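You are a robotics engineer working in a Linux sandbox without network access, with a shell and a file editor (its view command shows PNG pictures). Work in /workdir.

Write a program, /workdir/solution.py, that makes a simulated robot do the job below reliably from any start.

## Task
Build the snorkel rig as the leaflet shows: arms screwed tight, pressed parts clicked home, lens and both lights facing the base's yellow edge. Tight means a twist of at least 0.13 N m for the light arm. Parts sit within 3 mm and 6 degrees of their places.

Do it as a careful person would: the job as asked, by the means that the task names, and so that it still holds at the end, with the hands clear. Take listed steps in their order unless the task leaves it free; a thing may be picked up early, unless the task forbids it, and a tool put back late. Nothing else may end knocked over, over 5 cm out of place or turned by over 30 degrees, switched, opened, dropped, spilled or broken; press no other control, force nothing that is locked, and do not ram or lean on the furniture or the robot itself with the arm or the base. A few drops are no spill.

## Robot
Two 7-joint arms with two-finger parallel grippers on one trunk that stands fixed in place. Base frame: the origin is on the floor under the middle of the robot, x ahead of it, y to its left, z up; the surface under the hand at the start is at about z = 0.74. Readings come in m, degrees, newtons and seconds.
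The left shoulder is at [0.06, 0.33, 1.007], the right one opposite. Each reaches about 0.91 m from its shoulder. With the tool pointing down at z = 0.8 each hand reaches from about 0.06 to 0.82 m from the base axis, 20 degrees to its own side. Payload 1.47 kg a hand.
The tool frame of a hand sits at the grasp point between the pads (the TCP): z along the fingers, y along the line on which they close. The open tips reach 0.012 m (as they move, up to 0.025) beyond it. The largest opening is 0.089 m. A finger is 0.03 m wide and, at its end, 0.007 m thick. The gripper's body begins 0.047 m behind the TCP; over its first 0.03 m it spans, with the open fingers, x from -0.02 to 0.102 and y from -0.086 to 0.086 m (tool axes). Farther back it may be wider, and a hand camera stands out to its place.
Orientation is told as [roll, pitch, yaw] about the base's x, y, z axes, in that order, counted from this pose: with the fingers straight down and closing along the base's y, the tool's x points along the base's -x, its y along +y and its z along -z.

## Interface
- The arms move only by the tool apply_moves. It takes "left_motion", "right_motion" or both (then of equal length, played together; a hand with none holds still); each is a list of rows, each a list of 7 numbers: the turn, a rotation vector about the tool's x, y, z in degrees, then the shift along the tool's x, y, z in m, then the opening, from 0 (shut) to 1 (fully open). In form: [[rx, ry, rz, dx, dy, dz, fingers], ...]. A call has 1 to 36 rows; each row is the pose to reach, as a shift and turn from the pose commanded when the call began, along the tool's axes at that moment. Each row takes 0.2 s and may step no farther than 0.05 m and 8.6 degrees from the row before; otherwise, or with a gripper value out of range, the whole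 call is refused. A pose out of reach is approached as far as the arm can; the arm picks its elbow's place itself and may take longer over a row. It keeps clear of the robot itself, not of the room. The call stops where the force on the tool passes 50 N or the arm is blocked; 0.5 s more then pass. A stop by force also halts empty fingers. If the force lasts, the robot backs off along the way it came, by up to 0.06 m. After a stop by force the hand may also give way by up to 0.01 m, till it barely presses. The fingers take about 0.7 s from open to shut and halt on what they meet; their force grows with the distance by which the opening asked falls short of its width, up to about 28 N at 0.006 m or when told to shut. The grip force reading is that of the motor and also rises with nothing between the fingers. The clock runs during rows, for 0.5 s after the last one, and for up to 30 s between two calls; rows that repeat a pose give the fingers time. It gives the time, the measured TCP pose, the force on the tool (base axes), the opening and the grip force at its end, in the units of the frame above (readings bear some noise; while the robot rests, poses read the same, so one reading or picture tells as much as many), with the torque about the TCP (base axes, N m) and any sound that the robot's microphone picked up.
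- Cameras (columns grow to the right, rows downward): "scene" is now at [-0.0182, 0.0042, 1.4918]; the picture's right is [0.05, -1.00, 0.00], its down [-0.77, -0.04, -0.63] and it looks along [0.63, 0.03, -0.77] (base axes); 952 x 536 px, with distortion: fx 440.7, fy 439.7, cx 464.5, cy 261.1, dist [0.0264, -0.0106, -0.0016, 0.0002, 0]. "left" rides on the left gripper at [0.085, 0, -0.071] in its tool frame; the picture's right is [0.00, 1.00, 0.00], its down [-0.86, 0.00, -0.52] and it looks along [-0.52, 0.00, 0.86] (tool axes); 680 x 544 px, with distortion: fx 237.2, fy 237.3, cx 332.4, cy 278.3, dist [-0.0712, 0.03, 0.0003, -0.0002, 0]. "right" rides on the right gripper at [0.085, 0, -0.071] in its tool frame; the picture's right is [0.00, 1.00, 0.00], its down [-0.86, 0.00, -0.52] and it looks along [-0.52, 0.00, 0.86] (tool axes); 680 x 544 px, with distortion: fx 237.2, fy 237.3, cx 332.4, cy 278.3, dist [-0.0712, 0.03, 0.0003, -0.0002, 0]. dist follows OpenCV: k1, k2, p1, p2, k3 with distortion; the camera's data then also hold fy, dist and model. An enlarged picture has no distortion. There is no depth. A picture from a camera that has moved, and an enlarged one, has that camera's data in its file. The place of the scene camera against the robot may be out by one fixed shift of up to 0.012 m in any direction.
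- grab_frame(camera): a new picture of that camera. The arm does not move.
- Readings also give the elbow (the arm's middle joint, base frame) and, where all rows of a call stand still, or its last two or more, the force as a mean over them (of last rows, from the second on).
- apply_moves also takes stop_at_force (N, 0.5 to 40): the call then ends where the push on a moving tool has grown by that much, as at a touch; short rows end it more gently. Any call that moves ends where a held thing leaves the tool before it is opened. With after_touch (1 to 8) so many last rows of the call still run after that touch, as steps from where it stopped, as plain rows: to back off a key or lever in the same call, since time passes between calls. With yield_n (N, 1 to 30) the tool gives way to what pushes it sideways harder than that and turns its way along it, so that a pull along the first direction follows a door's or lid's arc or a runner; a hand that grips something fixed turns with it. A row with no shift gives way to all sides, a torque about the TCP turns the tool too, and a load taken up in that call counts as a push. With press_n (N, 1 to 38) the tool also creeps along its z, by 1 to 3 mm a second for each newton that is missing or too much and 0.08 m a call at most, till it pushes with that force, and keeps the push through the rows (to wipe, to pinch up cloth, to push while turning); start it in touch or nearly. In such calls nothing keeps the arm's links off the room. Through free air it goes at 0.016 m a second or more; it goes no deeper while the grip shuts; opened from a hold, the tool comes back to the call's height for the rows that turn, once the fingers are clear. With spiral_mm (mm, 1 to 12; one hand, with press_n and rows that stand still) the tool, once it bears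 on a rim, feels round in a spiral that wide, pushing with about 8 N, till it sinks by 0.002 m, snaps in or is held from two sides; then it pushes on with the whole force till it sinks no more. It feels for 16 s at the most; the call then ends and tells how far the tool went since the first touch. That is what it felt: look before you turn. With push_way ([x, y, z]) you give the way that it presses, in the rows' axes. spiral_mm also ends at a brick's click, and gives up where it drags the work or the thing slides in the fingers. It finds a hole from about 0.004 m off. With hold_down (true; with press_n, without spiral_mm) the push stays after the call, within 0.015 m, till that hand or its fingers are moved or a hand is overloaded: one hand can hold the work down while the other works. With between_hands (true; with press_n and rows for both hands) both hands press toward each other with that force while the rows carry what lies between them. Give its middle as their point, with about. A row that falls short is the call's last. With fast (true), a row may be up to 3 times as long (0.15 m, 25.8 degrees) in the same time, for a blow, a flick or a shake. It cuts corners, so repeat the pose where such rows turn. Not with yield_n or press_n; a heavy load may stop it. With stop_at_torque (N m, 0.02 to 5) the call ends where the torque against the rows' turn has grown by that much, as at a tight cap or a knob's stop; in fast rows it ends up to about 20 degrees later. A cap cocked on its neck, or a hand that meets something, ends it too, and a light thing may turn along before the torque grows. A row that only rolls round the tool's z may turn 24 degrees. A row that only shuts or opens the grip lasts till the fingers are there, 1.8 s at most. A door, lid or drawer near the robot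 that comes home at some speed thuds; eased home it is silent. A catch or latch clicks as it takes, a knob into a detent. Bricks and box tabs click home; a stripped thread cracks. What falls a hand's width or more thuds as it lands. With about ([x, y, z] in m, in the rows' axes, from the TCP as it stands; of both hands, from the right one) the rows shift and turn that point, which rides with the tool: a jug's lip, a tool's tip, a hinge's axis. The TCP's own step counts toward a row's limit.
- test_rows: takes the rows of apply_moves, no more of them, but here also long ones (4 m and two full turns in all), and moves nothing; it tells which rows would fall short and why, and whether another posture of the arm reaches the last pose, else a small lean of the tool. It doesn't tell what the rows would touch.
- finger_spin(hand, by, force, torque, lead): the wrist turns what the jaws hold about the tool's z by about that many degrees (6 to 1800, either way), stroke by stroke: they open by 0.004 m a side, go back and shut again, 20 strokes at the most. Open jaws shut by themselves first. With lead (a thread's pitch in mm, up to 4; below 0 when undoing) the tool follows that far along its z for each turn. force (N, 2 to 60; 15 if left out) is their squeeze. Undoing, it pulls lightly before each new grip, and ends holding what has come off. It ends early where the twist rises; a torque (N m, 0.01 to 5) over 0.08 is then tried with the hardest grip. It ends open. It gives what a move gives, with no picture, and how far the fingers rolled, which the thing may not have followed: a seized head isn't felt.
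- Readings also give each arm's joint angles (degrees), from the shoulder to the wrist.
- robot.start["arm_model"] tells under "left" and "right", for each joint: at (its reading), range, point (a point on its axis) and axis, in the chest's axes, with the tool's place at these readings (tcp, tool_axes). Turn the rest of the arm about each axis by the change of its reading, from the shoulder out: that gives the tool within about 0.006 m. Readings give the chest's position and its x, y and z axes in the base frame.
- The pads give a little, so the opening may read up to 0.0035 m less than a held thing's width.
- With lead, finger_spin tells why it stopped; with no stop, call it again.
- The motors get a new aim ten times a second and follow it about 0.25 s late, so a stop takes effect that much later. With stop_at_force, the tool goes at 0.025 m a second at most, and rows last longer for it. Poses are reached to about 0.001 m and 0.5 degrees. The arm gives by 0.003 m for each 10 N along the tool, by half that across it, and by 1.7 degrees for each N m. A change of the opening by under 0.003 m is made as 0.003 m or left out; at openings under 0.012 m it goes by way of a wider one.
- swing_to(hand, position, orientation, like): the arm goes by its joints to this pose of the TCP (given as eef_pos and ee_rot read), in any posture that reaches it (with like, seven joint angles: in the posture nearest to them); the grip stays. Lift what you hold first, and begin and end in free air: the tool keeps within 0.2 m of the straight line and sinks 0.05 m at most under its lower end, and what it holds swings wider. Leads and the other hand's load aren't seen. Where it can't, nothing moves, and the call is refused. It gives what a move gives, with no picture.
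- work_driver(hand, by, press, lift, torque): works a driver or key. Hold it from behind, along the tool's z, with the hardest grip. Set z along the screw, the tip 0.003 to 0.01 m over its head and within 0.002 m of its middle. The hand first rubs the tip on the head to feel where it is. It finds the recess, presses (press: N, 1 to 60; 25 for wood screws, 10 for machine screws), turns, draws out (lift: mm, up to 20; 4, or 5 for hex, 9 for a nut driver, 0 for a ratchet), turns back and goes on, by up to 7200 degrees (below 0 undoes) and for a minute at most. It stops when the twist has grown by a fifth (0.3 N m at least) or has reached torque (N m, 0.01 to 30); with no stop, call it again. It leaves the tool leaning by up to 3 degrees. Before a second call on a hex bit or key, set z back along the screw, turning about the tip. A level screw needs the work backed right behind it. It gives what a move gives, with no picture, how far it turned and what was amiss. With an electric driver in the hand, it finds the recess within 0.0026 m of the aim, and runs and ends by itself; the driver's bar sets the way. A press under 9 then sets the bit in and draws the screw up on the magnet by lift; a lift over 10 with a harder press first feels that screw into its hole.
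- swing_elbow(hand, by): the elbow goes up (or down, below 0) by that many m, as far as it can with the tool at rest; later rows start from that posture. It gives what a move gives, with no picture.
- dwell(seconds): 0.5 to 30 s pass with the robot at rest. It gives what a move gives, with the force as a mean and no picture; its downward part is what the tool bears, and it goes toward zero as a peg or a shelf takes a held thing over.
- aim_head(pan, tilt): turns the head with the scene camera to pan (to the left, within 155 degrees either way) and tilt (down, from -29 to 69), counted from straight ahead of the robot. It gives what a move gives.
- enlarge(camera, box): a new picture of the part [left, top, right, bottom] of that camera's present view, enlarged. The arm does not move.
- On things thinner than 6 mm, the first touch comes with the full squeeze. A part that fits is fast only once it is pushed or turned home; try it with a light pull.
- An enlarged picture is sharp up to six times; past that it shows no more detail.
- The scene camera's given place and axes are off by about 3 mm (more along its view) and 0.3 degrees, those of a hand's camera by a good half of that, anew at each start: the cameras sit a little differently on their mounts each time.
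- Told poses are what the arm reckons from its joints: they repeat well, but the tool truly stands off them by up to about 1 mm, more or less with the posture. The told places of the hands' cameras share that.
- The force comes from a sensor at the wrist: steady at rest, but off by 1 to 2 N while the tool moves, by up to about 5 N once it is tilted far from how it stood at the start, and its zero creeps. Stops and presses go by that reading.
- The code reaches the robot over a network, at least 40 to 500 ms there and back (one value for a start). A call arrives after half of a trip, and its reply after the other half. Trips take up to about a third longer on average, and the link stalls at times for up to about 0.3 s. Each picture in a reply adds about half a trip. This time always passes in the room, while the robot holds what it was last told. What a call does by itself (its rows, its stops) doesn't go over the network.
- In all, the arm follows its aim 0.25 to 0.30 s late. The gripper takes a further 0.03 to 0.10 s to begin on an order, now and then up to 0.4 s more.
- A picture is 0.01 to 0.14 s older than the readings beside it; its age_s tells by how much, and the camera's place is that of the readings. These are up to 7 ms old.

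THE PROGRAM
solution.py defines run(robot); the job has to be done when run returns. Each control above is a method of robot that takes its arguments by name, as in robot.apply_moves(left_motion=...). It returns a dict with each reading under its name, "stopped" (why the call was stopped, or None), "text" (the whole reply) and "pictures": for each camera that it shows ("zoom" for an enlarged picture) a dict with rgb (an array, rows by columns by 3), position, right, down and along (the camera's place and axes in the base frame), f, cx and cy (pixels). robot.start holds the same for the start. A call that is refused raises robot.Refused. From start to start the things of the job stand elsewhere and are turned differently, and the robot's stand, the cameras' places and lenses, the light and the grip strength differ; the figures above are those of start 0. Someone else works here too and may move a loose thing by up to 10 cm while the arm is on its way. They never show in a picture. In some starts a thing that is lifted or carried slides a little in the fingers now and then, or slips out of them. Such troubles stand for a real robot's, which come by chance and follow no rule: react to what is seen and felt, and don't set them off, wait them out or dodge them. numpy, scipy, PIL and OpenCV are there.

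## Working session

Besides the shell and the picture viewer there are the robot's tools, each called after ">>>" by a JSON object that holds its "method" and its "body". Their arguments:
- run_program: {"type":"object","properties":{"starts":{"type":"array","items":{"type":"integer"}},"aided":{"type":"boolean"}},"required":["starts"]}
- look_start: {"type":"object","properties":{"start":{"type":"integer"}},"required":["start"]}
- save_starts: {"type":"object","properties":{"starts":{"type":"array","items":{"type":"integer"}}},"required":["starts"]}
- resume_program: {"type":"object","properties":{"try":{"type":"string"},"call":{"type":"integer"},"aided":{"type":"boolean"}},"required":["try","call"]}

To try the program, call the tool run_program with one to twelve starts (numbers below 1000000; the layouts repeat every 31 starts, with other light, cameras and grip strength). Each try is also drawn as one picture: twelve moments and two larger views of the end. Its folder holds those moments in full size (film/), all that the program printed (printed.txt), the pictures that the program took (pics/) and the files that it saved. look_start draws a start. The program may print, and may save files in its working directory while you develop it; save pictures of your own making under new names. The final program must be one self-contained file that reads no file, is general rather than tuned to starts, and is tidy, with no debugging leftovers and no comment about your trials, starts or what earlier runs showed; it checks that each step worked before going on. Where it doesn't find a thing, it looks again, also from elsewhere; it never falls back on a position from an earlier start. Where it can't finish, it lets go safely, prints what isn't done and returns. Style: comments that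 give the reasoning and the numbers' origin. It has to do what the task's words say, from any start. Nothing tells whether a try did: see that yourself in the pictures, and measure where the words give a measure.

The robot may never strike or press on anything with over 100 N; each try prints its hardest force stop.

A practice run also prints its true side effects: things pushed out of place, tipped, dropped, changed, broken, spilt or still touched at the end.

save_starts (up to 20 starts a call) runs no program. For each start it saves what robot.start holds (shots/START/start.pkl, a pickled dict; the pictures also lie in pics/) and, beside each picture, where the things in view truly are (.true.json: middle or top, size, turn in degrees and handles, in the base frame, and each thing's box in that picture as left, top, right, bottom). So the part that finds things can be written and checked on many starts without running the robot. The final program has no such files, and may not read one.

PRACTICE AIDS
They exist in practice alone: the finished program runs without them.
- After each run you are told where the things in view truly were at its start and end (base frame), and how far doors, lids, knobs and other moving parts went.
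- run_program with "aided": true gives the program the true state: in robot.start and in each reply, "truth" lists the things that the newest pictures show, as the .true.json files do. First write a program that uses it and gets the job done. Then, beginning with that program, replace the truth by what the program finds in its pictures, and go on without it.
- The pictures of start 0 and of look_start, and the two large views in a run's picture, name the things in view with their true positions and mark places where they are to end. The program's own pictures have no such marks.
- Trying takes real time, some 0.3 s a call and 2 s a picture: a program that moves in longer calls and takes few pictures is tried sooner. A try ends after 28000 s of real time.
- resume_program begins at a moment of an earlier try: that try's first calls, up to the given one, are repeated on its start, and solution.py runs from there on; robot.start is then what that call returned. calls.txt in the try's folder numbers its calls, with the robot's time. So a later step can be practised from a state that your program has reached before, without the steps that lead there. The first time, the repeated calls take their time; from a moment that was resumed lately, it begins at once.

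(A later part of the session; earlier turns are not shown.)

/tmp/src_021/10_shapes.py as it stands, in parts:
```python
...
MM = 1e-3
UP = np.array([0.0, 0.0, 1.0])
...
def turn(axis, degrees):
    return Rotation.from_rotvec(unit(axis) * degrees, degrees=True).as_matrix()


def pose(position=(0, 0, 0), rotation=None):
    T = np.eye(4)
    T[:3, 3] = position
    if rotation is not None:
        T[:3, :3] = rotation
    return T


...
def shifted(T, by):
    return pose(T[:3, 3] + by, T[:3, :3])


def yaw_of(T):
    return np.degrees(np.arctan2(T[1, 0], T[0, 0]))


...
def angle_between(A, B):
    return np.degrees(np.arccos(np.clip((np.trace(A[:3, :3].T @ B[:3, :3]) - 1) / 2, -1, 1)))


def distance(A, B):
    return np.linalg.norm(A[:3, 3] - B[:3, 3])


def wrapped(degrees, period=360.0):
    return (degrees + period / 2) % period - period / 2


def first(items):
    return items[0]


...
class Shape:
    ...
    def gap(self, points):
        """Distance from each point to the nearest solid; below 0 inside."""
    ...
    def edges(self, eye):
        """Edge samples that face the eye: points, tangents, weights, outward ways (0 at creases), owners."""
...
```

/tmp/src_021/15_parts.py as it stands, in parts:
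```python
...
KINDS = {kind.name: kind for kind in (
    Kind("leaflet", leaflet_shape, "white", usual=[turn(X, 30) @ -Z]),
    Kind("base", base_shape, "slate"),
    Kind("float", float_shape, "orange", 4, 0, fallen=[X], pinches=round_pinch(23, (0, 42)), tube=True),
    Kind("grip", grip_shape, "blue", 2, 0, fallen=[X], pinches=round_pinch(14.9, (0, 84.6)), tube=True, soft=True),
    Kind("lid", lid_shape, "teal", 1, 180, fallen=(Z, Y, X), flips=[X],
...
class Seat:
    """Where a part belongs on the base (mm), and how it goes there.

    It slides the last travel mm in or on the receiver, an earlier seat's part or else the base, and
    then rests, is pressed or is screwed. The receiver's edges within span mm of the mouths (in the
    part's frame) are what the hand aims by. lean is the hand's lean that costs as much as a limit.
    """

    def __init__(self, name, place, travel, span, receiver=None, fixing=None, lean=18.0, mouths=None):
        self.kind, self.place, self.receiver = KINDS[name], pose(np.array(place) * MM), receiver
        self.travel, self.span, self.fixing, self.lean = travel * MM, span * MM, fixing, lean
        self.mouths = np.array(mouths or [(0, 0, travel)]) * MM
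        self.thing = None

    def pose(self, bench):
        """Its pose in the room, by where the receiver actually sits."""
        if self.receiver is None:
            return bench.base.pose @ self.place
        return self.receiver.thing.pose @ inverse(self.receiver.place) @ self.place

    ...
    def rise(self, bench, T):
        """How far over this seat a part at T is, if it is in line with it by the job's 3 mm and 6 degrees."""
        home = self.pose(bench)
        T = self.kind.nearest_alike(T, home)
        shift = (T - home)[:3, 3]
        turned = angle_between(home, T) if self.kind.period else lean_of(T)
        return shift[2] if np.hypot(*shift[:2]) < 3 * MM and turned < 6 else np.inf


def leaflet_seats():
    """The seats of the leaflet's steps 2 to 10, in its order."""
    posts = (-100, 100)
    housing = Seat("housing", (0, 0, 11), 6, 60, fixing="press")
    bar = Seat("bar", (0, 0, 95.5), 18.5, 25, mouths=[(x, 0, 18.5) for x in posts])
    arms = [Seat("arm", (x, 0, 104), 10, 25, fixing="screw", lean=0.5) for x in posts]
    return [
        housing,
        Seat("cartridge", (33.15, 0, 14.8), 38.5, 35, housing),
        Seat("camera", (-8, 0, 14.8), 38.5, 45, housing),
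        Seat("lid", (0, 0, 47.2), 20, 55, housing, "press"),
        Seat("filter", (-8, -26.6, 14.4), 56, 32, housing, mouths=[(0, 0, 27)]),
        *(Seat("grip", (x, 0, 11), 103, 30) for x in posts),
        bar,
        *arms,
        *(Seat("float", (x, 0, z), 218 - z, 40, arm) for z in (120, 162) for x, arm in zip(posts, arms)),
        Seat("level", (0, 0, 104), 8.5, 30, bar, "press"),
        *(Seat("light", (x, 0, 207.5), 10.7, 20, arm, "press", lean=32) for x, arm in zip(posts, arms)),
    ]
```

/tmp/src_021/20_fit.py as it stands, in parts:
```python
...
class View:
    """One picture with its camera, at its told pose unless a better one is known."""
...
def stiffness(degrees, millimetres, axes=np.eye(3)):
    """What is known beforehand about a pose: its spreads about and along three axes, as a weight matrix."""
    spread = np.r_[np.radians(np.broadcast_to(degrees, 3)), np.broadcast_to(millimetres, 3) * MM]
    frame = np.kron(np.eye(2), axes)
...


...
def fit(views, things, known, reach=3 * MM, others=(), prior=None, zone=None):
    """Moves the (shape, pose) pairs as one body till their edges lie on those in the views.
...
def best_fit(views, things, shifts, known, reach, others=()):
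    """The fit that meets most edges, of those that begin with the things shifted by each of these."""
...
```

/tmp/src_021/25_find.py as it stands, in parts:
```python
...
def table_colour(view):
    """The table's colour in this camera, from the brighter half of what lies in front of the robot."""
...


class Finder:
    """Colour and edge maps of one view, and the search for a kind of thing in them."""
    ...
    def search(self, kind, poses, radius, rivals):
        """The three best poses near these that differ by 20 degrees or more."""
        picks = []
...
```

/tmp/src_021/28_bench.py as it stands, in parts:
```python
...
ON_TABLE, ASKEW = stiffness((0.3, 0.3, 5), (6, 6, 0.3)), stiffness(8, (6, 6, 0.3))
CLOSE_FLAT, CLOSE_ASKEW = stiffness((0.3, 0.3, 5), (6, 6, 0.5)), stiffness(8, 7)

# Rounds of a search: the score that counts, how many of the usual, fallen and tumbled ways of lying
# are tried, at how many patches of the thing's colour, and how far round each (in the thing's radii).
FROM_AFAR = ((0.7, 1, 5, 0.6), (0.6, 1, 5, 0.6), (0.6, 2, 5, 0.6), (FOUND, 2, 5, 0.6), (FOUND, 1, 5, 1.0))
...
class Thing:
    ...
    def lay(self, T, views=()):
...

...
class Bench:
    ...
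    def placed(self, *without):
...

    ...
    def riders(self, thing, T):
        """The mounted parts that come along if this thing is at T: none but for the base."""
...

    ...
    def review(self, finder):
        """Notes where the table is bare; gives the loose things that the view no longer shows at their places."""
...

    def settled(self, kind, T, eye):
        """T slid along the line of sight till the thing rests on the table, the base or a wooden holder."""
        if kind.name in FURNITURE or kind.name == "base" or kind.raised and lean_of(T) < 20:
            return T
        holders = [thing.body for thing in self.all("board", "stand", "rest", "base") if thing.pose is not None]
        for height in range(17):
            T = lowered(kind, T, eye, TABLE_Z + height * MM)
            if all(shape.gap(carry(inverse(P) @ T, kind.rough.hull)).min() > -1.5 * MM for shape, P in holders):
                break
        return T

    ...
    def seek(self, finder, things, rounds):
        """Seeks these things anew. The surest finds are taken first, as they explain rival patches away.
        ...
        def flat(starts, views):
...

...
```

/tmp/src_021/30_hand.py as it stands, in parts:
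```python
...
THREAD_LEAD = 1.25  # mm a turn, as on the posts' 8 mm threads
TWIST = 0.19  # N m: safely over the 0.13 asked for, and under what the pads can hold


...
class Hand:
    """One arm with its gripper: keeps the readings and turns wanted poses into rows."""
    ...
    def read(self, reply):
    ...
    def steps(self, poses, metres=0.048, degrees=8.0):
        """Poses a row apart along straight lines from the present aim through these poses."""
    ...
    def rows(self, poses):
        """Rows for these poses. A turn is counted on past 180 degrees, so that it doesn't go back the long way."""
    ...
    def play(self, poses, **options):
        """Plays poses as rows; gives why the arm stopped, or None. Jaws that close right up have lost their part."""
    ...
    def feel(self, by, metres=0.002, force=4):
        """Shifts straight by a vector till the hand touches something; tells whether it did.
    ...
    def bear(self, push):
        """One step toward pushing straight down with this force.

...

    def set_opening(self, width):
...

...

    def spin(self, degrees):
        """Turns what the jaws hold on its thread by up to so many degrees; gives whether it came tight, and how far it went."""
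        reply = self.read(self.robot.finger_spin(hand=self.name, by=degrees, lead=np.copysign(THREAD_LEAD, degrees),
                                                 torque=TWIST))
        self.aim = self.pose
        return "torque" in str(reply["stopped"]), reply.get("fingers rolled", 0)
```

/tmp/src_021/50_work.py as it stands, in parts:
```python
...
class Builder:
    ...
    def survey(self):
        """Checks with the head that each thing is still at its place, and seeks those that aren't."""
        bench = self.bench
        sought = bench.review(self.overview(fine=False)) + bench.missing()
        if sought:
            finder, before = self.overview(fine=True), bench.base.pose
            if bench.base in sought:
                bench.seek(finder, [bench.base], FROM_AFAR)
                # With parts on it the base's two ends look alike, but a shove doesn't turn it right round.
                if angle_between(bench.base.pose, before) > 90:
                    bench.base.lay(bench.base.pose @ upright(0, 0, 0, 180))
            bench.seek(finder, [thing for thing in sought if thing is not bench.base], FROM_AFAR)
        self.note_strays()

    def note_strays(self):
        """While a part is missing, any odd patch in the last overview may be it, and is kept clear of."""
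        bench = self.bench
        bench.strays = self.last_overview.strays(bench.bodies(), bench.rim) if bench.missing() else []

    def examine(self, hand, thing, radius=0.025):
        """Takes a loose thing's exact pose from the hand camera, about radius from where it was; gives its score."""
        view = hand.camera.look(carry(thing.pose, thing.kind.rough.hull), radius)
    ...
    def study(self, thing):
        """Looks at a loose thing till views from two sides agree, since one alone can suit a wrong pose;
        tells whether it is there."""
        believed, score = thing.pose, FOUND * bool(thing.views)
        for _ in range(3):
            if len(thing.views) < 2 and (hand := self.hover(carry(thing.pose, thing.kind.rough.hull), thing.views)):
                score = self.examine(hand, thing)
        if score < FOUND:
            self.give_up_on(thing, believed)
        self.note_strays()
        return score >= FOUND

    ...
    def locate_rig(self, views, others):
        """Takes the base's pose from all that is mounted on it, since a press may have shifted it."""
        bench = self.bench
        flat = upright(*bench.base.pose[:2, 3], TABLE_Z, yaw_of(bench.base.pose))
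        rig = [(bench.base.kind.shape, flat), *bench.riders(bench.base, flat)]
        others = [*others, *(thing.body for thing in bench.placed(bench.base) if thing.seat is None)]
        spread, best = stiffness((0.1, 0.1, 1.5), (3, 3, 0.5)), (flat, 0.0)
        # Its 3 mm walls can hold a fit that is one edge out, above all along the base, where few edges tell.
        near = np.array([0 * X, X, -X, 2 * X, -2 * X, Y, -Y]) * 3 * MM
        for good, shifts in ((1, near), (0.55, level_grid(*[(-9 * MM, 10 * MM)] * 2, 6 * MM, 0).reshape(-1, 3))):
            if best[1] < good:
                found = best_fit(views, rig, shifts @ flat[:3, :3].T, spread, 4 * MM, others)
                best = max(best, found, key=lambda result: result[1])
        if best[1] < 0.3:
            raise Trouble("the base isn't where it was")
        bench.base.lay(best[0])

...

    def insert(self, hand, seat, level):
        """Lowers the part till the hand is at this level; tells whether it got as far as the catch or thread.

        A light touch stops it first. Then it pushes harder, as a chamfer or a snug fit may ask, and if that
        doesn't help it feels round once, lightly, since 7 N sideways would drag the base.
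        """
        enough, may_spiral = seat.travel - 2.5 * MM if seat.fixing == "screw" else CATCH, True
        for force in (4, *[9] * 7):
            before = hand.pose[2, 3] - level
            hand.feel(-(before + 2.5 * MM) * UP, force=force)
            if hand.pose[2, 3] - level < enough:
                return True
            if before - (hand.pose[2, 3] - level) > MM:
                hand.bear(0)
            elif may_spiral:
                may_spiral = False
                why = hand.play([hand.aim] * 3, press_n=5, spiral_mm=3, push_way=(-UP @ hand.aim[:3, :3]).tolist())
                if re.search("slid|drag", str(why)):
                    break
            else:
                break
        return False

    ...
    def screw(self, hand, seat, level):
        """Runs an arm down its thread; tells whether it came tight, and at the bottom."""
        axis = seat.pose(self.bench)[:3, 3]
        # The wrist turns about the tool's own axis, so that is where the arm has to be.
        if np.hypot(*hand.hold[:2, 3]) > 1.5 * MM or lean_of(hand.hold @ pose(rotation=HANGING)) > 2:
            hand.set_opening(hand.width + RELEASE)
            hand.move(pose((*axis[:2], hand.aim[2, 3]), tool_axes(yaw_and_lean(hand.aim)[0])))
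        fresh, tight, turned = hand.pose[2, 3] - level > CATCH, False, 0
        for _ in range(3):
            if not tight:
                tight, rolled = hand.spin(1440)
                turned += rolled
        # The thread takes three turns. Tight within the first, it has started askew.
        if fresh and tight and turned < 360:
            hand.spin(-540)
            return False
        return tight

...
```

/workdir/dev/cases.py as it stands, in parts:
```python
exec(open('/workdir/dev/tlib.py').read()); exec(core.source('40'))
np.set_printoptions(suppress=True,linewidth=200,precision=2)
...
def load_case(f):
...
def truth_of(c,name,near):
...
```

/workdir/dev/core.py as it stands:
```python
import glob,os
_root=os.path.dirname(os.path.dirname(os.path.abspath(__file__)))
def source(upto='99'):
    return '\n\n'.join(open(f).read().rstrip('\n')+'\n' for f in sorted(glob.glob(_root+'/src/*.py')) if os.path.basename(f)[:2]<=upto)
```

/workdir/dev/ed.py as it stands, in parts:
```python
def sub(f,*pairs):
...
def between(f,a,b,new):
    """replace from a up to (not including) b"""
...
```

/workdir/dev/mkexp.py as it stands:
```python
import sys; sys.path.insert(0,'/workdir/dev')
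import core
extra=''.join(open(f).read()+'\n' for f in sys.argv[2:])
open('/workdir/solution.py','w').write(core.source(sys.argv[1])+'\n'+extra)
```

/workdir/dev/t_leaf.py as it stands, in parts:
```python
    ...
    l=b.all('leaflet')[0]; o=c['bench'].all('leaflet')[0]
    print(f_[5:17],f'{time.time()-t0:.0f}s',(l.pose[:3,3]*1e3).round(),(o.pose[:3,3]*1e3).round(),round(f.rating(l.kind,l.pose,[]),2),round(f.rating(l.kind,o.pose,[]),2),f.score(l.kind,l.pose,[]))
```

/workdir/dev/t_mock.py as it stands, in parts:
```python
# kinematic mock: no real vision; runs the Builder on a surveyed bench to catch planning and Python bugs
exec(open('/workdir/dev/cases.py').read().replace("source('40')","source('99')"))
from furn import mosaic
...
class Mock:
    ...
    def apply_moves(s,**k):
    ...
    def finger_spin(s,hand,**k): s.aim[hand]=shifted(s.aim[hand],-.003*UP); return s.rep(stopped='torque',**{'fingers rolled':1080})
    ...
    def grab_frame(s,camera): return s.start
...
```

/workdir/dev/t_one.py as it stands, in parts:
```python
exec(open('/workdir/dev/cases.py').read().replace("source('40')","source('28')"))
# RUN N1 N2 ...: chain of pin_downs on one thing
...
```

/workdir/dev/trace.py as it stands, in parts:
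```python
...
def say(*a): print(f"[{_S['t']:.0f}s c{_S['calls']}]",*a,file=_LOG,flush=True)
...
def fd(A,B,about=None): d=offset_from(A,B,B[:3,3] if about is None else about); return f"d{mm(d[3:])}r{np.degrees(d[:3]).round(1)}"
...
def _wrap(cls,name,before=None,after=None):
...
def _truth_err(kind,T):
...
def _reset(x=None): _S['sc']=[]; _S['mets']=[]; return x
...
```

```bash
cd /workdir; cat > dev/x_twist.py <<'EOF'
def run(robot):
    global HandCamera; HandCamera=lambda h:None
    h=Hand(robot,'left'); h.aim=h.pose; h.set_opening(0); h.unloaded=h.force
    h.bear(10); h.bear(10)
    def show():
        r=robot.grab_frame(camera='left')
        return [(t['name'][-4:],t['yaw']) for t in r['truth'] if t['name'] in('rig base','light arm')]
    T0=h.aim; c=T0[:3,3]
    for a in (0,-1,-2,-3,0,1,2,3,5,8,12,20,30,20,15,12,10,8,6,4,2,0,-2,-4,-8):
        goal=pose(c,turn(UP,a))@pose(-c)@T0
        st=h.steps([goal],degrees=2); r=h.read(robot.apply_moves(left_motion=h.rows([*st,goal,goal,goal]))); h.aim=goal
        print(a,r['left_wrist_torque'][2],r.get('heard') or '',*[y for n,y in (show() if a in (-3,30,0,-8) else [])],end=' | ')
EOF
python3 dev/mkexp.py 99 dev/x_twist.py
```

```text
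(no output)
```

>>> {"method": "resume_program", "body": {"try": "022_start62", "call": 348, "aided": true}}

```text
start 62: the program ran to its end; ended at 853 s after 34 calls; force stops 0; side effects: rig arm is still touched; picture: runs/025_start62/film.png
truly, at the start (base frame, m): rig base middle [0.515, 0.019, 0.797], turned 117.0 degrees; white dive camera middle [0.713, -0.299, 0.766], turned -94.0 degrees; anti-fog cartridge middle [0.53, -0.419, 0.766], turned -72.0 degrees; dive filter middle [0.588, -0.327, 0.78], turned -84.0 degrees; bridge bar middle [0.748, 0.084, 0.762], turned -91.0 degrees; blue grip middle [0.589, 0.212, 0.782], turned 148.0 degrees; orange float middle [0.819, 0.281, 0.761], turned -144.0 degrees; orange float middle [0.501, 0.199, 0.761], turned -146.0 degrees; blue grip middle [0.657, 0.194, 0.782], turned 114.0 degrees; orange float middle [0.782, -0.279, 0.761], turned -116.0 degrees; orange float middle [0.683, -0.124, 0.761], turned -26.0 degrees; dive housing middle [0.454, -0.212, 0.761], turned 91.0 degrees; housing lid middle [0.585, -0.181, 0.753], turned 65.0 degrees; bubble level middle [0.528, -0.33, 0.748], turned -180.0 degrees; light arm middle [0.613, 0.476, 0.809], turned -56.0 degrees; dive light middle [0.528, 0.452, 0.767], turned -121.0 degrees
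truly, at the end (base frame, m): rig base middle [0.515, 0.017, 0.797], turned 116.0 degrees; white dive camera middle [0.517, 0.01, 0.781], turned 116.0 degrees; dive filter middle [0.541, 0.021, 0.788], turned 116.0 degrees; bridge bar middle [0.513, 0.017, 0.844], turned 116.0 degrees; blue grip middle [0.469, 0.106, 0.793], turned 130.0 degrees; orange float middle [0.819, 0.281, 0.761], turned -144.0 degrees; orange float middle [0.501, 0.199, 0.761], turned -146.0 degrees; blue grip middle [0.557, -0.073, 0.793], turned 91.0 degrees; orange float middle [0.782, -0.279, 0.761], turned -116.0 degrees; orange float middle [0.683, -0.124, 0.761], turned -26.0 degrees; dive housing middle [0.52, 0.02, 0.772], turned 116.0 degrees; housing lid middle [0.514, 0.017, 0.8], turned 116.0 degrees; bubble level middle [0.528, -0.33, 0.748], turned -180.0 degrees; light arm middle [0.47, 0.106, 0.901], turned -122.0 degrees; dive light middle [0.528, 0.452, 0.767], turned -121.0 degrees; light arm middle [0.558, -0.073, 0.901], turned -121.0 degrees
0 0.01  116.0 -120.0 | -1 0.18  | -2 0.16  | -3 0.19  116.0 -121.0 | 0 -0.07  116.0 -121.0 | 1 -0.09  | 2 -0.11  | 3 -0.12  | 5 -0.09  | 8 -0.09  | 12 -0.05  | 20 -0.04  | 30 0.0  116.0 -94.0 | 20 0.07  | 15 0.1  | 12 0.1  | 10 0.14  | 8 0.12  | 6 0.14  | 4 0.19  | 2 0.13  | 0 0.15  116.0 -119.0 | -2 0.18  | -4 0.17  | -8 0.16  116.0 -122.0 |
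```

```bash
cd /workdir; cat > dev/x_twist.py <<'EOF'
def run(robot):
    def show():
        r=robot.grab_frame(camera='left')
        return [(t['name'][-4:],t['yaw']) for t in r['truth'] if t['name'] in('rig base','light arm')]
    print(show())
    for tq in (.19,.21,.23,.26,.3):
        r=robot.finger_spin(hand='left',by=40,lead=1.25,torque=tq)
        print(tq,r['clock'],r['stopped'],r.get('fingers rolled'),r.get('strokes'),r.get('heard'),show())
    print(r['text'][:600])
EOF
python3 dev/mkexp.py 99 dev/x_twist.py
```

```text
(no output)
```

>>> {"method": "resume_program", "body": {"try": "022_start62", "call": 348, "aided": true}}

```text
start 62: the program ran to its end; ended at 850 s after 11 calls; force stops 0; side effects: none; picture: runs/026_start62/film.png
truly, at the start (base frame, m): rig base middle [0.515, 0.019, 0.797], turned 117.0 degrees; white dive camera middle [0.713, -0.299, 0.766], turned -94.0 degrees; anti-fog cartridge middle [0.53, -0.419, 0.766], turned -72.0 degrees; dive filter middle [0.588, -0.327, 0.78], turned -84.0 degrees; bridge bar middle [0.748, 0.084, 0.762], turned -91.0 degrees; blue grip middle [0.589, 0.212, 0.782], turned 148.0 degrees; orange float middle [0.819, 0.281, 0.761], turned -144.0 degrees; orange float middle [0.501, 0.199, 0.761], turned -146.0 degrees; blue grip middle [0.657, 0.194, 0.782], turned 114.0 degrees; orange float middle [0.782, -0.279, 0.761], turned -116.0 degrees; orange float middle [0.683, -0.124, 0.761], turned -26.0 degrees; dive housing middle [0.454, -0.212, 0.761], turned 91.0 degrees; housing lid middle [0.585, -0.181, 0.753], turned 65.0 degrees; bubble level middle [0.528, -0.33, 0.748], turned -180.0 degrees; light arm middle [0.613, 0.476, 0.809], turned -56.0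 degrees; dive light middle [0.528, 0.452, 0.767], turned -121.0 degrees
truly, at the end (base frame, m): rig base middle [0.513, 0.017, 0.797], turned 116.0 degrees; white dive camera middle [0.515, 0.009, 0.781], turned 116.0 degrees; anti-fog cartridge middle [0.497, 0.047, 0.781], turned 116.0 degrees; dive filter middle [0.539, 0.021, 0.788], turned 116.0 degrees; bridge bar middle [0.511, 0.017, 0.844], turned 116.0 degrees; blue grip middle [0.469, 0.106, 0.793], turned 130.0 degrees; orange float middle [0.819, 0.281, 0.761], turned -144.0 degrees; orange float middle [0.501, 0.199, 0.761], turned -146.0 degrees; blue grip middle [0.555, -0.074, 0.793], turned 91.0 degrees; orange float middle [0.782, -0.279, 0.761], turned -116.0 degrees; orange float middle [0.683, -0.124, 0.761], turned -26.0 degrees; dive housing middle [0.518, 0.019, 0.772], turned 116.0 degrees; housing lid middle [0.512, 0.016, 0.8], turned 116.0 degrees; bubble level middle [0.528, -0.33, 0.748], turned -180.0 degrees; light arm middle [0.469, 0.107, 0.901], turned -125.0 degrees; dive light middle [0.528, 0.452, 0.767], turned -121.0 degrees
[('base', 116.0), (' arm', -120.0), (' arm', -121.0)]
0.19 818.0 the twist at the wrist rose to the torque asked for 1.0 2 None [('base', 116.0), (' arm', -122.0), (' arm', -121.0)]
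0.21 829.0 the twist at the wrist rose to the torque asked for 1.0 2 None [('base', 116.0), (' arm', -123.0), (' arm', -121.0)]
0.23 836.6 None 40.0 1 None [('base', 116.0), (' arm', -124.0), (' arm', -121.0)]
0.26 843.3 None 40.0 1 None [('base', 116.0), (' arm', -124.0), (' arm', -121.0)]
0.3 849.7 None 40.0 1 None [('base', 116.0), (' arm', -125.0)]
clock: 849.7
left_eef_pos: [0.4776, 0.1063, 0.9327]
left_ee_rot: [-0.5, -0.5, -9.2]
left_wrist_force: [0.2, 0.0, 0.6]
left_mean force: [0.71, -0.54, 0.18]
left_wrist_torque: [-0.02, 0.03, 0.02]
left_opening: 0.0248
left_finger_force: 0.0
left_joint angles: [-51.5, 38.6, 92.8, 117.4, -41.4, 69.9, -130.7]
left_elbow: [0.2139, 0.439, 1.2381]
right_eef_pos: [0.3188, -0.5287, 1.1017]
right_ee_rot: [0.1, 0.3, 139.9]
right_wrist_force: [-0.3, 0.4, 0.1]
right_mean force: [-0.35, 0.36, 0.02]
right_wrist_torque: [-0.06, -0.05, -0.01]
right_opening: 0.0889
right_finger_force: 0.1
right_joint angles: [-13
```

```bash
cd /workdir; cat > dev/x_twist.py <<'EOF'
def run(robot):
    s=robot.start; print(s['left_eef_pos'],s['left_ee_rot'],s['left_wrist_force'],s['stopped'],{k:v for k,v in s.items() if 'went' in k})
    r=robot.grab_frame(camera='scene')
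    print([(t['name'][-5:],np.round(t['centre'],4).tolist(),t['yaw'],t['tilt']) for t in r['truth'] if t['name'] in('rig base','dive light','light arm','bridge bar')])
EOF
python3 dev/mkexp.py 99 dev/x_twist.py
```

```text
(no output)
```

>>> {"method": "resume_program", "body": {"try": "021_start62", "call": 472, "aided": true}}

```text
start 62: the program ran to its end; ended at 1005 s after 1 calls; force stops 0; side effects: rig light is still touched; picture: runs/027_start62/film.png
truly, at the start (base frame, m): rig base middle [0.515, 0.019, 0.797], turned 117.0 degrees; white dive camera middle [0.713, -0.299, 0.766], turned -94.0 degrees; anti-fog cartridge middle [0.53, -0.419, 0.766], turned -72.0 degrees; dive filter middle [0.588, -0.327, 0.78], turned -84.0 degrees; bridge bar middle [0.748, 0.084, 0.762], turned -91.0 degrees; blue grip middle [0.589, 0.212, 0.782], turned 148.0 degrees; orange float middle [0.819, 0.281, 0.761], turned -144.0 degrees; orange float middle [0.501, 0.199, 0.761], turned -146.0 degrees; blue grip middle [0.657, 0.194, 0.782], turned 114.0 degrees; orange float middle [0.782, -0.279, 0.761], turned -116.0 degrees; orange float middle [0.683, -0.124, 0.761], turned -26.0 degrees; dive housing middle [0.454, -0.212, 0.761], turned 91.0 degrees; housing lid middle [0.585, -0.181, 0.753], turned 65.0 degrees; bubble level middle [0.528, -0.33, 0.748], turned -180.0 degrees; light arm middle [0.613, 0.476, 0.809], turned -56.0 degrees; dive light middle [0.528, 0.452, 0.767], turned -121.0 degrees
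truly, at the end (base frame, m): rig base middle [0.506, 0.009, 0.797], turned 124.0 degrees; white dive camera middle [0.51, 0.002, 0.781], turned 124.0 degrees; anti-fog cartridge middle [0.487, 0.036, 0.781], turned 124.0 degrees; dive filter middle [0.531, 0.016, 0.788], turned 124.0 degrees; bridge bar middle [0.506, 0.008, 0.844], turned 124.0 degrees; blue grip middle [0.449, 0.091, 0.793], turned 139.0 degrees; orange float middle [0.449, 0.091, 0.923], turned -171.0 degrees; orange float middle [0.449, 0.091, 0.881], turned -172.0 degrees; blue grip middle [0.561, -0.074, 0.793], turned 85.0 degrees; orange float middle [0.561, -0.075, 0.923], turned -83.0 degrees; orange float middle [0.561, -0.075, 0.881], turned -7.0 degrees; dive housing middle [0.511, 0.012, 0.772], turned 124.0 degrees; housing lid middle [0.505, 0.008, 0.8], turned 124.0 degrees; bubble level middle [0.506, 0.008, 0.853], turned -121.0 degrees; light arm middle [0.449, 0.091, 0.901], turned -113.0 degrees; dive light middle [0.561, -0.074, 0.971], turned 116.0 degrees
[0.5546, -0.0586, 0.9905] [-1.4, -50.6, -62.9] [0.1, 0.9, -0.2] stopped in row 3 (left hand): it sank and bears again, or is held from two sides; the commanded pose is now the measured one {'the left tool went since the first touch': [0.0004, 0.0002, -0.0095]}
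[(' base', [0.506, 0.009, 0.797], 124.0, 0), ('e bar', [0.506, 0.008, 0.844], 124.0, 0), ('t arm', [0.449, 0.091, 0.901], -113.0, 0), ('light', [0.561, -0.074, 0.971], 116.0, 3)]
```

```bash
cd /workdir; cat > /tmp/e2.py <<'EOF'
exec(open('/workdir/dev/ed.py').read())
sub('src/15_parts.py','''    part's frame) are what the hand aims by. lean is the hand's lean that costs as much as a limit.
    """

    def __init__(self, name, place, travel, span, receiver=None, fixing=None, lean=18.0, mouths=None):
        self.kind, self.place, self.receiver = KINDS[name], pose(np.array(place) * MM), receiver
''','''    part's frame) are what the hand aims by. lean is the hand's lean that costs as much as a limit.
    An aimed part gets its heading from the hand alone, and keeps it once it has clicked.
    """

    def __init__(self, name, place, travel, span, receiver=None, fixing=None, lean=18.0, mouths=None, aimed=False):
        self.kind, self.place, self.receiver, self.aimed = KINDS[name], pose(np.array(place) * MM), receiver, aimed
''',
'''        """How far over this seat a part at T is, if it is in line with it by the job's 3 mm and 6 degrees."""
''','''        """How far over this seat a part at T is, if it is in line with it by the job's 3 mm and 6 degrees.

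        Where the seat doesn't guide it, half of those degrees are left for errors.
        """
''',
'''        return shift[2] if np.hypot(*shift[:2]) < 3 * MM and turned < 6 else np.inf''',
'''        return shift[2] if np.hypot(*shift[:2]) < 3 * MM and turned < (3 if self.aimed else 6) else np.inf''',
'''arm, "press", lean=32) for x''','''arm, "press", lean=32, aimed=True) for x''')
sub('src/50_work.py','''            bench.seek(finder, [thing for thing in sought if thing is not bench.base], FROM_AFAR)
        self.note_strays()
''','''            bench.seek(finder, [thing for thing in sought if thing is not bench.base], FROM_AFAR)
        # Work on the rig can turn it, and from an arm's top a hand doesn't see its heading. The head's
        # word on that is good to half a degree; on its place, a hand's is better.
        believed = bench.base.pose
        with contextlib.suppress(Trouble):
            self.locate_rig([self.last_overview.view], [])
        if angle_between(believed, bench.base.pose) < 1:
            bench.base.lay(believed)
        self.note_strays()
''',
'''    def insert(self, hand, seat, level):''','''    def spiral(self, hand):
        """Feels round on the rim for the way in, lightly, since 7 N sideways would drag the base."""
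        why = hand.play([hand.aim] * 3, press_n=5, spiral_mm=3, push_way=(-UP @ hand.aim[:3, :3]).tolist())
        return not re.search("slid|drag", str(why))

    def peck(self, hand):
        """Seeks the way in by straight touches. A spiral high on the rig would rock it and walk it round.

        A peg's chamfer and play take up 1.5 mm, so places 2.2 mm apart in two rings leave no gap.
        """
        rim = hand.aim
        for radius, first_angle in ((2.2, 0), (3.8, 30), (4.4, 0)):
            for angle in range(first_angle, 360, 60):
                over = shifted(rim, (turn(UP, angle) @ X * radius + 2 * UP) * MM)
                hand.play([shifted(hand.aim, (over - hand.aim)[2, 3] * UP), over, over])
                hand.feel(-5 * MM * UP, force=6)
                if hand.pose[2, 3] < rim[2, 3] - MM:
                    return True
        return False

    def insert(self, hand, seat, level):''',
'''        doesn't help it feels round once, lightly, since 7 N sideways would drag the base.
        """
        enough, may_spiral = seat''','''        doesn't help it searches, once.
        """
        enough, may_search = seat''',
'''            elif may_spiral:
                may_spiral = False
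                why = hand.play([hand.aim] * 3, press_n=5, spiral_mm=3, push_way=(-UP @ hand.aim[:3, :3]).tolist())
                if re.search("slid|drag", str(why)):
                    break
            else:''','''            elif may_search and (self.peck(hand) if seat.aimed else self.spiral(hand)):
                may_search = False
            else:''',
'''        for _ in range(3):
            if not tight:
                tight, rolled = hand.spin(1440)
''','''        for twist in TWISTS:
            if not tight:
                tight, rolled = hand.spin(1440, twist)
''',
'''            hand.spin(-540)''','''            hand.spin(-540, TWISTS[0])''')
sub('src/30_hand.py','''TWIST = 0.19  # N m: safely over the 0.13 asked for, and under what the pads can hold
''','''# N m, call by call: well over the 0.13 asked for, and under the 0.22 at which pads of the usual
# strength slip. The thread's three turns take up the first call; the last two are for a weak grip.
TWISTS = (0.19, 0.19, 0.17, 0.15)
''','''    def spin(self, degrees):''','''    def spin(self, degrees, twist):''','torque=TWIST))','torque=twist))')
EOF
python3 /tmp/e2.py; dev/mk
cat > dev/t_rigyaw.py <<'EOF'
exec(open('/workdir/dev/cases.py').read().replace("source('40')","source('99')"))
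for f_ in sys.argv[1:]:
    c=load_case(f_); b=c['bench']; v=c['views'][0]; P=v.pose; k=952/v.size[0]
    h=View(dict(rgb=cv2.resize(v.rgb,None,fx=k,fy=k,interpolation=cv2.INTER_AREA),position=P[:3,3],right=P[:3,0],down=P[:3,1],along=P[:3,2],f=v.focal[0]*k,cx=(v.centre[0]+.5)*k-.5,cy=(v.centre[1]+.5)*k-.5))
    B=Builder.__new__(Builder); B.bench=b; T0=b.base.pose; tr=truth_of(c,'base',b.base.middle); out=[]; t0=time.time()
    for a,x in ((0,0),(1.5,.1),(-2.5,.1),(3.5,-.1),(-5,-.1),(5,0)):
        b.base.lay(T0@pose((x,0,0),turn(UP,a))@pose((-x,0,0))); F=Finder(h,table_colour(h),np.array([.6,0,.74])); gone=b.base in b.review(F)
        try: B.locate_rig([h],[])
        except Trouble: out.append('T'); 
        out.append(f"{a}:{'G' if gone else ''}{wrapped(yaw_of(b.base.pose)-yaw_of(T0)):.1f}/{distance(b.base.pose,T0)*1e3:.0f}")
    print(f_[5:],tr and round(wrapped(yaw_of(T0)-tr['yaw']),1),*out,f'{time.time()-t0:.0f}s')
EOF
python3 dev/t_rigyaw.py runs/020_start39/cases/{074,086,132,151}_survey.pkl runs/020_start36/cases/{017,072,083,125}_survey.pkl runs/020_start45/cases/052_survey.pkl
```

```text
020_start39/cases/074_survey.pkl -0.3 0:-0.2/0 1.5:-0.1/0 -2.5:-0.2/0 3.5:2.5/3 -5:G-3.6/2 5:G4.9/9 19s
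020_start39/cases/086_survey.pkl -0.1 0:-0.2/1 1.5:-0.2/1 -2.5:-0.3/1 3.5:2.1/3 -5:G-4.9/2 5:4.0/3 21s
020_start39/cases/132_survey.pkl -0.1 0:-0.1/1 1.5:-0.1/1 -2.5:-0.2/1 3.5:2.1/4 -5:G-4.5/7 5:2.9/4 29s
020_start39/cases/151_survey.pkl 1.0 0:-1.2/3 1.5:-1.1/3 -2.5:-1.3/3 3.5:3.7/7 -5:-2.5/4 5:2.7/9 36s
020_start36/cases/017_survey.pkl 0.2 0:-0.2/2 1.5:-0.1/2 -2.5:-0.3/2 3.5:2.9/4 -5:-3.4/2 5:3.2/4 14s
020_start36/cases/072_survey.pkl 0.1 0:-0.2/2 1.5:-0.2/2 -2.5:-0.3/2 3.5:1.9/4 -5:G-3.0/5 5:4.5/5 24s
020_start36/cases/083_survey.pkl -0.2 0:-0.1/2 1.5:-0.1/2 -2.5:-0.2/2 3.5:1.7/4 -5:G-4.2/2 5:3.4/5 27s
020_start36/cases/125_survey.pkl -0.3 0:0.0/2 1.5:0.1/2 -2.5:-0.0/2 3.5:0.2/2 -5:-4.8/7 5:3.3/4 19s
020_start45/cases/052_survey.pkl -0.5 0:0.0/1 1.5:0.1/1 -2.5:-0.1/1 3.5:0.2/1 -5:G-4.4/7 5:G5.4/10 11s
```

```bash
cd /workdir; sed -n 95,185p src/20_fit.py
```

```text
        across = unit(np.cross(along, points - self.eye))
        uv = self.project(points)
        tangent = unit(self.project(points + along * 1e-4) - uv)
        normal = np.c_[-tangent[:, 1], tangent[:, 0]]
        gain = ((self.project(points + across * 1e-4) - uv) * normal).sum(1) / 1e-4
        across, gain = across * np.sign(gain)[:, None], np.abs(gain)
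        span = max(reach * np.median(gain), 2.0)
        stride = max(1.0, span / 14)
        steps = np.arange(-int(span / stride) - 2, int(span / stride) + 3) * stride
        line = uv[:, None] + steps[None, :, None] * normal[:, None]
        profile = sum(sample(self.smooth, line + k * tangent[:, None]) for k in (-3, -1.5, 0, 1.5, 3)) / 5
        change = (profile[:, 2:] - profile[:, :-2]) * self.inside(line[:, 1:-1], 1)[..., None]
        slope = np.linalg.norm(change, axis=2)
        left, mid, right = slope[:, :-2], slope[:, 1:-1], slope[:, 2:]
        # Contrast is a ratio, so that edges count alike in light and shade; the 20 keeps the grain in black
        # places from passing for edges. 0.05 is above the grain and the soft rim of a shadow.
        contrast = np.linalg.norm(change[:, 1:-1] / (profile[:, 2:-2] + 20), axis=2)
        clear = np.where((mid >= left) & (mid > right) & (contrast > 0.05), contrast / (contrast + 0.15), 0)
        best = (clear * np.exp(-(steps[2:-2] / span) ** 2)).argmax(1)
        left, mid, right, clear = (a[np.arange(len(best)), best] for a in (left, mid, right, clear))
        offset = steps[2:-2][best] + stride * 0.5 * (left - right) / np.minimum(left - 2 * mid + right, -1e-6)
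        return across, np.where(clear > 0, offset / gain, 0), clear


def nudged(T, delta, about):
    """T turned by delta[:3] (a rotation vector) about a point and shifted by delta[3:]."""
    R = Rotation.from_rotvec(delta[:3]).as_matrix()
    return pose(about + R @ (T[:3, 3] - about) + delta[3:], R @ T[:3, :3])


def offset_from(T, prior, about):
    """The delta with which nudged takes prior to T."""
    step = T @ inverse(prior)
    return np.r_[Rotation.from_matrix(step[:3, :3]).as_rotvec(), carry(step, about) - about]


def stiffness(degrees, millimetres, axes=np.eye(3)):
    """What is known beforehand about a pose: its spreads about and along three axes, as a weight matrix."""
    spread = np.r_[np.radians(np.broadcast_to(degrees, 3)), np.broadcast_to(millimetres, 3) * MM]
    frame = np.kron(np.eye(2), axes)
    return frame @ np.diag(spread ** -2.0) @ frame.T


def edge_rows(view, things, reach, about, others, zone):
    """Least-squares rows for a common small move of some (shape, pose) pairs, from one view."""
    found = [view.edges_of(*thing, [*others, *things[:i], *things[i + 1:]], zone) for i, thing in enumerate(things)]
    points, along, weight, _ = (np.concatenate(column) for column in zip(*found))
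    if len(points) < 6:
        return np.zeros((0, 6)), np.zeros(0), np.zeros(0), np.zeros(0)
    across, miss, clear = view.measure(points, along, reach)
    noise = max(0.1 * MM, 0.4 * view.metres_per_pixel(points.mean(0)))
    # Errors along one edge go together, so a view counts as some 40 readings however many samples it has.
    worth = weight * min(1.0, 40 / weight.sum()) / noise ** 2
    return np.c_[np.cross(points - about, across), across], miss, worth, clear


def robust_step(J, miss, worth, reach, known, drift):
    """Least squares with a prior, in which edges that miss by much of the reach soon stop counting."""
    delta = np.zeros(J.shape[1])
    for _ in range(4):
        w = worth / (1 + ((miss - J @ delta) / (0.35 * reach)) ** 2) ** 2
        delta = np.linalg.solve(J.T @ (J * w[:, None]) + known, J.T @ (w * miss) - known @ drift)
    return delta


def fit(views, things, known, reach=3 * MM, others=(), prior=None, zone=None):
    """Moves the (shape, pose) pairs as one body till their edges lie on those in the views.

    Gives the first one's pose and the share of the edges in sight that were met.
    """
    shape, T = things[0]
    prior = T if prior is None else prior
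    riders = [(s, inverse(T) @ P) for s, P in things]
    about = zone[0].mean(0) if zone else carry(prior, shape.middle)
    finest = max(0.5 * MM, 1.5 * min(view.metres_per_pixel(about) for view in views))
    met = 0.0
    for reach in [*np.geomspace(max(reach, finest), finest, 5), finest]:
        rows = [edge_rows(view, [(s, T @ P) for s, P in riders], reach, about, others, zone) for view in views]
        J, miss, worth, clear = (np.concatenate(column) for column in zip(*rows))
        if len(miss) == 0:
            return T, 0.0
        delta = robust_step(J, miss, worth * clear, reach, known, offset_from(T, prior, about))
        T = nudged(T, delta, about)
        met = np.average((clear > 0) * np.exp(-((miss - J @ delta) / (0.7 * finest)) ** 2), weights=worth)
    return T, met


def best_fit(views, things, shifts, known, reach, others=()):
    """The fit that meets most edges, of those that begin with the things shifted by each of these."""
    return max((fit(views, [(shape, shifted(T, by)) for shape, T in things], known, reach, others) for by in shifts),
               key=lambda result: result[1])
```

```bash
cd /workdir; cat > /tmp/e3.py <<'EOF'
exec(open('/workdir/dev/ed.py').read())
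between('src/50_work.py','''        # Work on the rig can turn it, and''','''        self.note_strays()

    def note_strays''','''        bench.check_heading(self.last_overview.view)
''')
sub('src/28_bench.py','''    def settled(self, kind, T, eye):''','''    def check_heading(self, view):
        """Work on the rig can turn it about a post, and from an arm's top a hand doesn't see that.

        The head's word on it is good to half a degree, from a fit that is begun within two degrees.
        """
        base = self.base
        others = [thing.body for thing in self.placed(base) if thing.seat is None]

        def fitted(degrees, x):
            T = base.pose @ pose((x, 0, 0), turn(UP, degrees)) @ pose((-x, 0, 0))
            return fit([view], [(base.kind.shape, T), *self.riders(base, T)], stiffness((0.1, 0.1, 1.5), (3, 3, 0.5)), 4 * MM, others)
        T, met = best = fitted(0, 0)
        if met < 0.65 or angle_between(T, base.pose) > 1:
            T, met = max(best, *itertools.starmap(fitted, itertools.product((-8, -4, 4, 8), (-0.1, 0, 0.1))), key=second)
        if met > 0.4 and angle_between(T, base.pose) > 1:
            base.lay(T)
        return best[1], met

    def settled(self, kind, T, eye):''')
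EOF
python3 /tmp/e3.py; grep -n "^def first\|^first" -A3 src/*.py; grep -n "result\[1\]" src/*.py; sed -n 60,80p src/50_work.py | grep -n "" | tail -1 >/dev/null; grep -n "def survey" -A18 src/50_work.py
```

```text
src/10_shapes.py:62:def first(items):
src/10_shapes.py-63-    return items[0]
src/10_shapes.py-64-
src/10_shapes.py-65-
src/20_fit.py:185:               key=lambda result: result[1])
src/50_work.py:206:                best = max(best, found, key=lambda result: result[1])
82:    def survey(self):
83-        """Checks with the head that each thing is still at its place, and seeks those that aren't."""
84-        bench = self.bench
85-        sought = bench.review(self.overview(fine=False)) + bench.missing()
86-        if sought:
87-            finder, before = self.overview(fine=True), bench.base.pose
88-            if bench.base in sought:
89-                bench.seek(finder, [bench.base], FROM_AFAR)
90-                # With parts on it the base's two ends look alike, but a shove doesn't turn it right round.
91-                if angle_between(bench.base.pose, before) > 90:
92-                    bench.base.lay(bench.base.pose @ upright(0, 0, 0, 180))
93-            bench.seek(finder, [thing for thing in sought if thing is not bench.base], FROM_AFAR)
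94-        bench.check_heading(self.last_overview.view)
95-        self.note_strays()
96-
97-    def note_strays(self):
98-        """While a part is missing, any odd patch in the last overview may be it, and is kept clear of."""
99-        bench = self.bench
100-        bench.strays = self.last_overview.strays(bench.bodies(), bench.rim) if bench.missing() else []
```

```bash
cd /workdir; cat > /tmp/e4.py <<'EOF'
exec(open('/workdir/dev/ed.py').read())
sub('src/10_shapes.py','''def first(items):
    return items[0]
''','''def first(items):
    return items[0]


def second(items):
    return items[1]
''')
sub('src/20_fit.py','key=lambda result: result[1])','key=second)')
sub('src/50_work.py','''                found = best_fit(views, rig, shifts @ flat[:3, :3].T, spread, 4 * MM, others)
                best = max(best, found, key=lambda result: result[1])''','''                best = max(best, best_fit(views, rig, shifts @ flat[:3, :3].T, spread, 4 * MM, others), key=second)''')
EOF
python3 /tmp/e4.py; dev/mk
python3 - <<'EOF'
s=open('/workdir/dev/t_rigyaw.py').read()
s=s.replace("""; F=Finder(h,table_colour(h),np.array([.6,0,.74])); gone=b.base in b.review(F)
        try: B.locate_rig([h],[])
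        except Trouble: out.append('T'); ""","; m=b.check_heading(h); gone=0").replace("""*1e3:.0f}")""","""*1e3:.0f}({m[0]:.2f},{m[1]:.2f})")""").replace("(-5,-.1),(5,0))","(-6,-.1),(7,.1))")
open('/workdir/dev/t_rigyaw.py','w').write(s)
EOF
python3 dev/t_rigyaw.py runs/020_start39/cases/{001,074,132,151}_survey.pkl runs/020_start36/cases/{001,017,072,083,125}_survey.pkl runs/020_start45/cases/052_survey.pkl runs/019_start10/cases/*_survey.pkl
```

```text
020_start39/cases/001_survey.pkl -0.1 0:0.0/0(0.75,0.75) 1.5:-0.0/0(0.75,0.75) -2.5:0.2/0(0.42,0.76) 3.5:0.1/0(0.41,0.75) -6:0.2/0(0.33,0.75) 7:0.0/0(0.30,0.75) 2s
020_start39/cases/074_survey.pkl -0.3 0:0.0/0(0.73,0.73) 1.5:-0.1/0(0.73,0.73) -2.5:-0.1/0(0.40,0.73) 3.5:-0.2/0(0.33,0.73) -6:-0.2/0(0.37,0.72) 7:-0.2/0(0.38,0.72) 8s
020_start39/cases/132_survey.pkl -0.1 0:0.0/0(0.69,0.69) 1.5:-0.0/0(0.68,0.68) -2.5:-0.0/0(0.42,0.68) 3.5:-0.1/0(0.32,0.69) -6:-0.4/0(0.38,0.66) 7:-0.1/0(0.36,0.68) 16s
020_start39/cases/151_survey.pkl 1.0 0:-1.2/3(0.67,0.67) 1.5:-1.3/3(0.66,0.67) -2.5:-1.1/3(0.43,0.66) 3.5:-1.2/3(0.35,0.67) -6:-1.2/3(0.39,0.67) 7:1.2/6(0.29,0.46) 23s
020_start36/cases/001_survey.pkl -0.2 0:0.0/0(0.73,0.73) 1.5:-0.0/0(0.73,0.73) -2.5:0.2/0(0.42,0.74) 3.5:0.1/0(0.40,0.73) -6:0.2/0(0.32,0.73) 7:0.0/0(0.34,0.73) 3s
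020_start36/cases/017_survey.pkl 0.2 0:0.0/0(0.67,0.67) 1.5:-0.1/1(0.67,0.67) -2.5:-0.1/1(0.40,0.67) 3.5:-0.2/1(0.38,0.67) -6:-0.1/1(0.32,0.67) 7:-0.2/1(0.35,0.67) 7s
020_start36/cases/072_survey.pkl 0.1 0:0.0/0(0.69,0.69) 1.5:-0.2/2(0.69,0.69) -2.5:-0.2/2(0.42,0.69) 3.5:-0.3/2(0.39,0.69) -6:-1.0/2(0.37,0.57) 7:-0.3/2(0.31,0.69) 13s
020_start36/cases/083_survey.pkl -0.2 0:0.0/0(0.68,0.68) 1.5:-0.1/2(0.68,0.68) -2.5:-0.1/2(0.44,0.68) 3.5:-0.2/2(0.36,0.68) -6:-0.2/2(0.37,0.67) 7:-0.2/2(0.35,0.68) 15s
020_start36/cases/125_survey.pkl -0.3 0:0.0/0(0.65,0.65) 1.5:-1.2/1(0.45,0.49) -2.5:0.1/2(0.46,0.65) 3.5:0.0/2(0.42,0.65) -6:0.1/2(0.38,0.65) 7:0.0/2(0.38,0.65) 20s
020_start45/cases/052_survey.pkl -0.5 0:0.0/0(0.78,0.78) 1.5:0.1/1(0.78,0.78) -2.5:0.1/1(0.42,0.78) 3.5:-0.0/1(0.52,0.78) -6:0.2/1(0.43,0.78) 7:-0.0/1(0.39,0.78) 10s
019_start10/cases/001_survey.pkl -0.4 0:0.0/0(0.56,0.56) 1.5:-2.1/1(0.50,0.52) -2.5:1.4/5(0.49,0.51) 3.5:-0.0/2(0.50,0.55) -6:-2.2/2(0.29,0.52) 7:-0.1/3(0.30,0.54) 3s
019_start10/cases/005_survey.pkl -0.1 0:0.0/0(0.62,0.62) 1.5:1.5/3(0.58,0.58) -2.5:1.4/2(0.47,0.58) 3.5:-0.1/1(0.46,0.61) -6:-2.0/1(0.31,0.52) 7:1.8/3(0.30,0.55) 3s
019_start10/cases/053_survey.pkl -0.6 0:0.0/0(0.65,0.65) 1.5:-0.3/2(0.50,0.60) -2.5:0.1/3(0.60,0.63) 3.5:0.4/1(0.44,0.65) -6:0.7/1(0.39,0.64) 7:0.3/1(0.35,0.66) 11s
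019_start10/cases/073_survey.pkl -0.5 0:0.0/0(0.68,0.68) 1.5:1.5/3(0.64,0.64) -2.5:0.1/2(0.48,0.65) 3.5:0.3/1(0.42,0.68) -6:0.5/1(0.40,0.67) 7:0.3/1(0.42,0.68) 11s
019_start10/cases/089_survey.pkl -0.2 0:0.0/0(0.68,0.68) 1.5:0.2/1(0.67,0.67) -2.5:0.2/1(0.62,0.68) 3.5:0.1/1(0.44,0.68) -6:0.2/1(0.34,0.68) 7:0.1/1(0.31,0.68) 12s
019_start10/cases/114_survey.pkl 0.8 0:0.0/0(0.69,0.69) 1.5:-0.3/2(0.53,0.69) -2.5:-0.3/2(0.69,0.69) 3.5:-0.2/2(0.46,0.69) -6:-0.1/2(0.37,0.69) 7:-0.2/2(0.33,0.69) 14s
019_start10/cases/125_survey.pkl 0.6 0:0.0/0(0.70,0.70) 1.5:0.1/2(0.69,0.69) -2.5:0.0/2(0.49,0.70) 3.5:-0.1/2(0.42,0.70) -6:0.1/2(0.42,0.70) 7:-0.1/2(0.32,0.70) 15s
019_start10/cases/136_survey.pkl 0.5 0:0.0/0(0.72,0.72) 1.5:-0.1/3(0.55,0.72) -2.5:-0.1/3(0.72,0.72) 3.5:-0.0/3(0.71,0.72) -6:0.1/3(0.39,0.71) 7:0.0/3(0.35,0.72) 16s
```

```bash
cd /workdir; cat > /tmp/e5.py <<'EOF'
exec(open('/workdir/dev/ed.py').read())
between('src/28_bench.py','''    def check_heading(self, view):''','''    def settled(self, kind, T, eye):''','''    def check_heading(self, view):
        """Work on the rig can turn it about a post, and from an arm's top a hand doesn't see that.

        The head's word on it is good to half a degree, where the fit meets over 60 % of the edges.
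        """
        base = self.base
        others = [thing.body for thing in self.placed(base) if thing.seat is None]

        def fitted(degrees, x):
            T = base.pose @ pose((x, 0, 0), turn(UP, degrees)) @ pose((-x, 0, 0))
            return fit([view], [(base.kind.shape, T), *self.riders(base, T)], RIG_ON_TABLE, 4 * MM, others)
        T, met = fitted(0, 0)
        if met < 0.6:
            T, met = max(itertools.starmap(fitted, itertools.product((-8, -5, -2, 2, 5, 8), (-0.1, 0, 0.1))), key=second)
        if met > 0.6 and angle_between(T, base.pose) > 1:
            base.lay(T)

''')
sub('src/28_bench.py','''CLOSE_FLAT, CLOSE_ASKEW = stiffness((0.3, 0.3, 5), (6, 6, 0.5)), stiffness(8, 7)
''','''CLOSE_FLAT, CLOSE_ASKEW = stiffness((0.3, 0.3, 5), (6, 6, 0.5)), stiffness(8, 7)
RIG_ON_TABLE = stiffness((0.1, 0.1, 1.5), (3, 3, 0.5))
''')
sub('src/50_work.py','''        spread, best = stiffness((0.1, 0.1, 1.5), (3, 3, 0.5)), (flat, 0.0)
''','''        best = (flat, 0.0)
''','shifts @ flat[:3, :3].T, spread, 4 * MM','shifts @ flat[:3, :3].T, RIG_ON_TABLE, 4 * MM')
s=open('/workdir/dev/trace.py').read()
s+='''_wrap(Bench,'check_heading',lambda s,*a:_reset(s.base.pose),lambda s,c,r,e,*a:(s.base.pose is not c or len(_S['mets'])>1) and say('HEADING',fd(s.base.pose,c),np.round([_S['mets'][0],max(_S['mets'])],2),_truth_err(s.base.kind,s.base.pose)))
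_wrap(Builder,'peck',lambda *a:say('PECK'))
'''
open('/workdir/dev/trace.py','w').write(s)
EOF
python3 /tmp/e5.py; cat > dev/x_miss.py <<'EOF'
# dev only: aims the lights some mm off their pegs
_sight0=Builder.sight; _M=dict(n=0)
def _sight(s,hand,seat):
    r=_sight0(s,hand,seat)
    if seat.aimed and not r:
        _M['n']+=1; a=_M['n']*137.+sum(s.robot.start['left_joint angles']); rc=seat.receiver.thing
        rc.seat=shifted(rc.seat,turn(UP,a)@X*(2.4+_M['n']%2)*MM)
    return r
Builder.sight=_sight
EOF
dev/mk dev/x_miss.py; cat dev/nt
```

```text
#!/bin/bash
# nt RUN...: notable lines only
for r in "$@"; do echo "## $r"; W=${W:-170} /workdir/dev/lg $r | awk '/=====/{h=$0; sub(/ cpu.*/,"",h); sub(/=====/,"==",h); next} /DROP|TROUBLE|STUCK|SLID|LOW|SEEK|HUNT|NOGO|UNREACH|SHORT|REFUSED|EXC|END|leant|blocked|spiral|Error|error/{if(h){print h; h=""}; print}' | sed "s/{'press_n': [0-9], 'spiral_mm': 3}/SPIRAL/; s/it sank and bears again, or is held from two sides/sank/"; done
```

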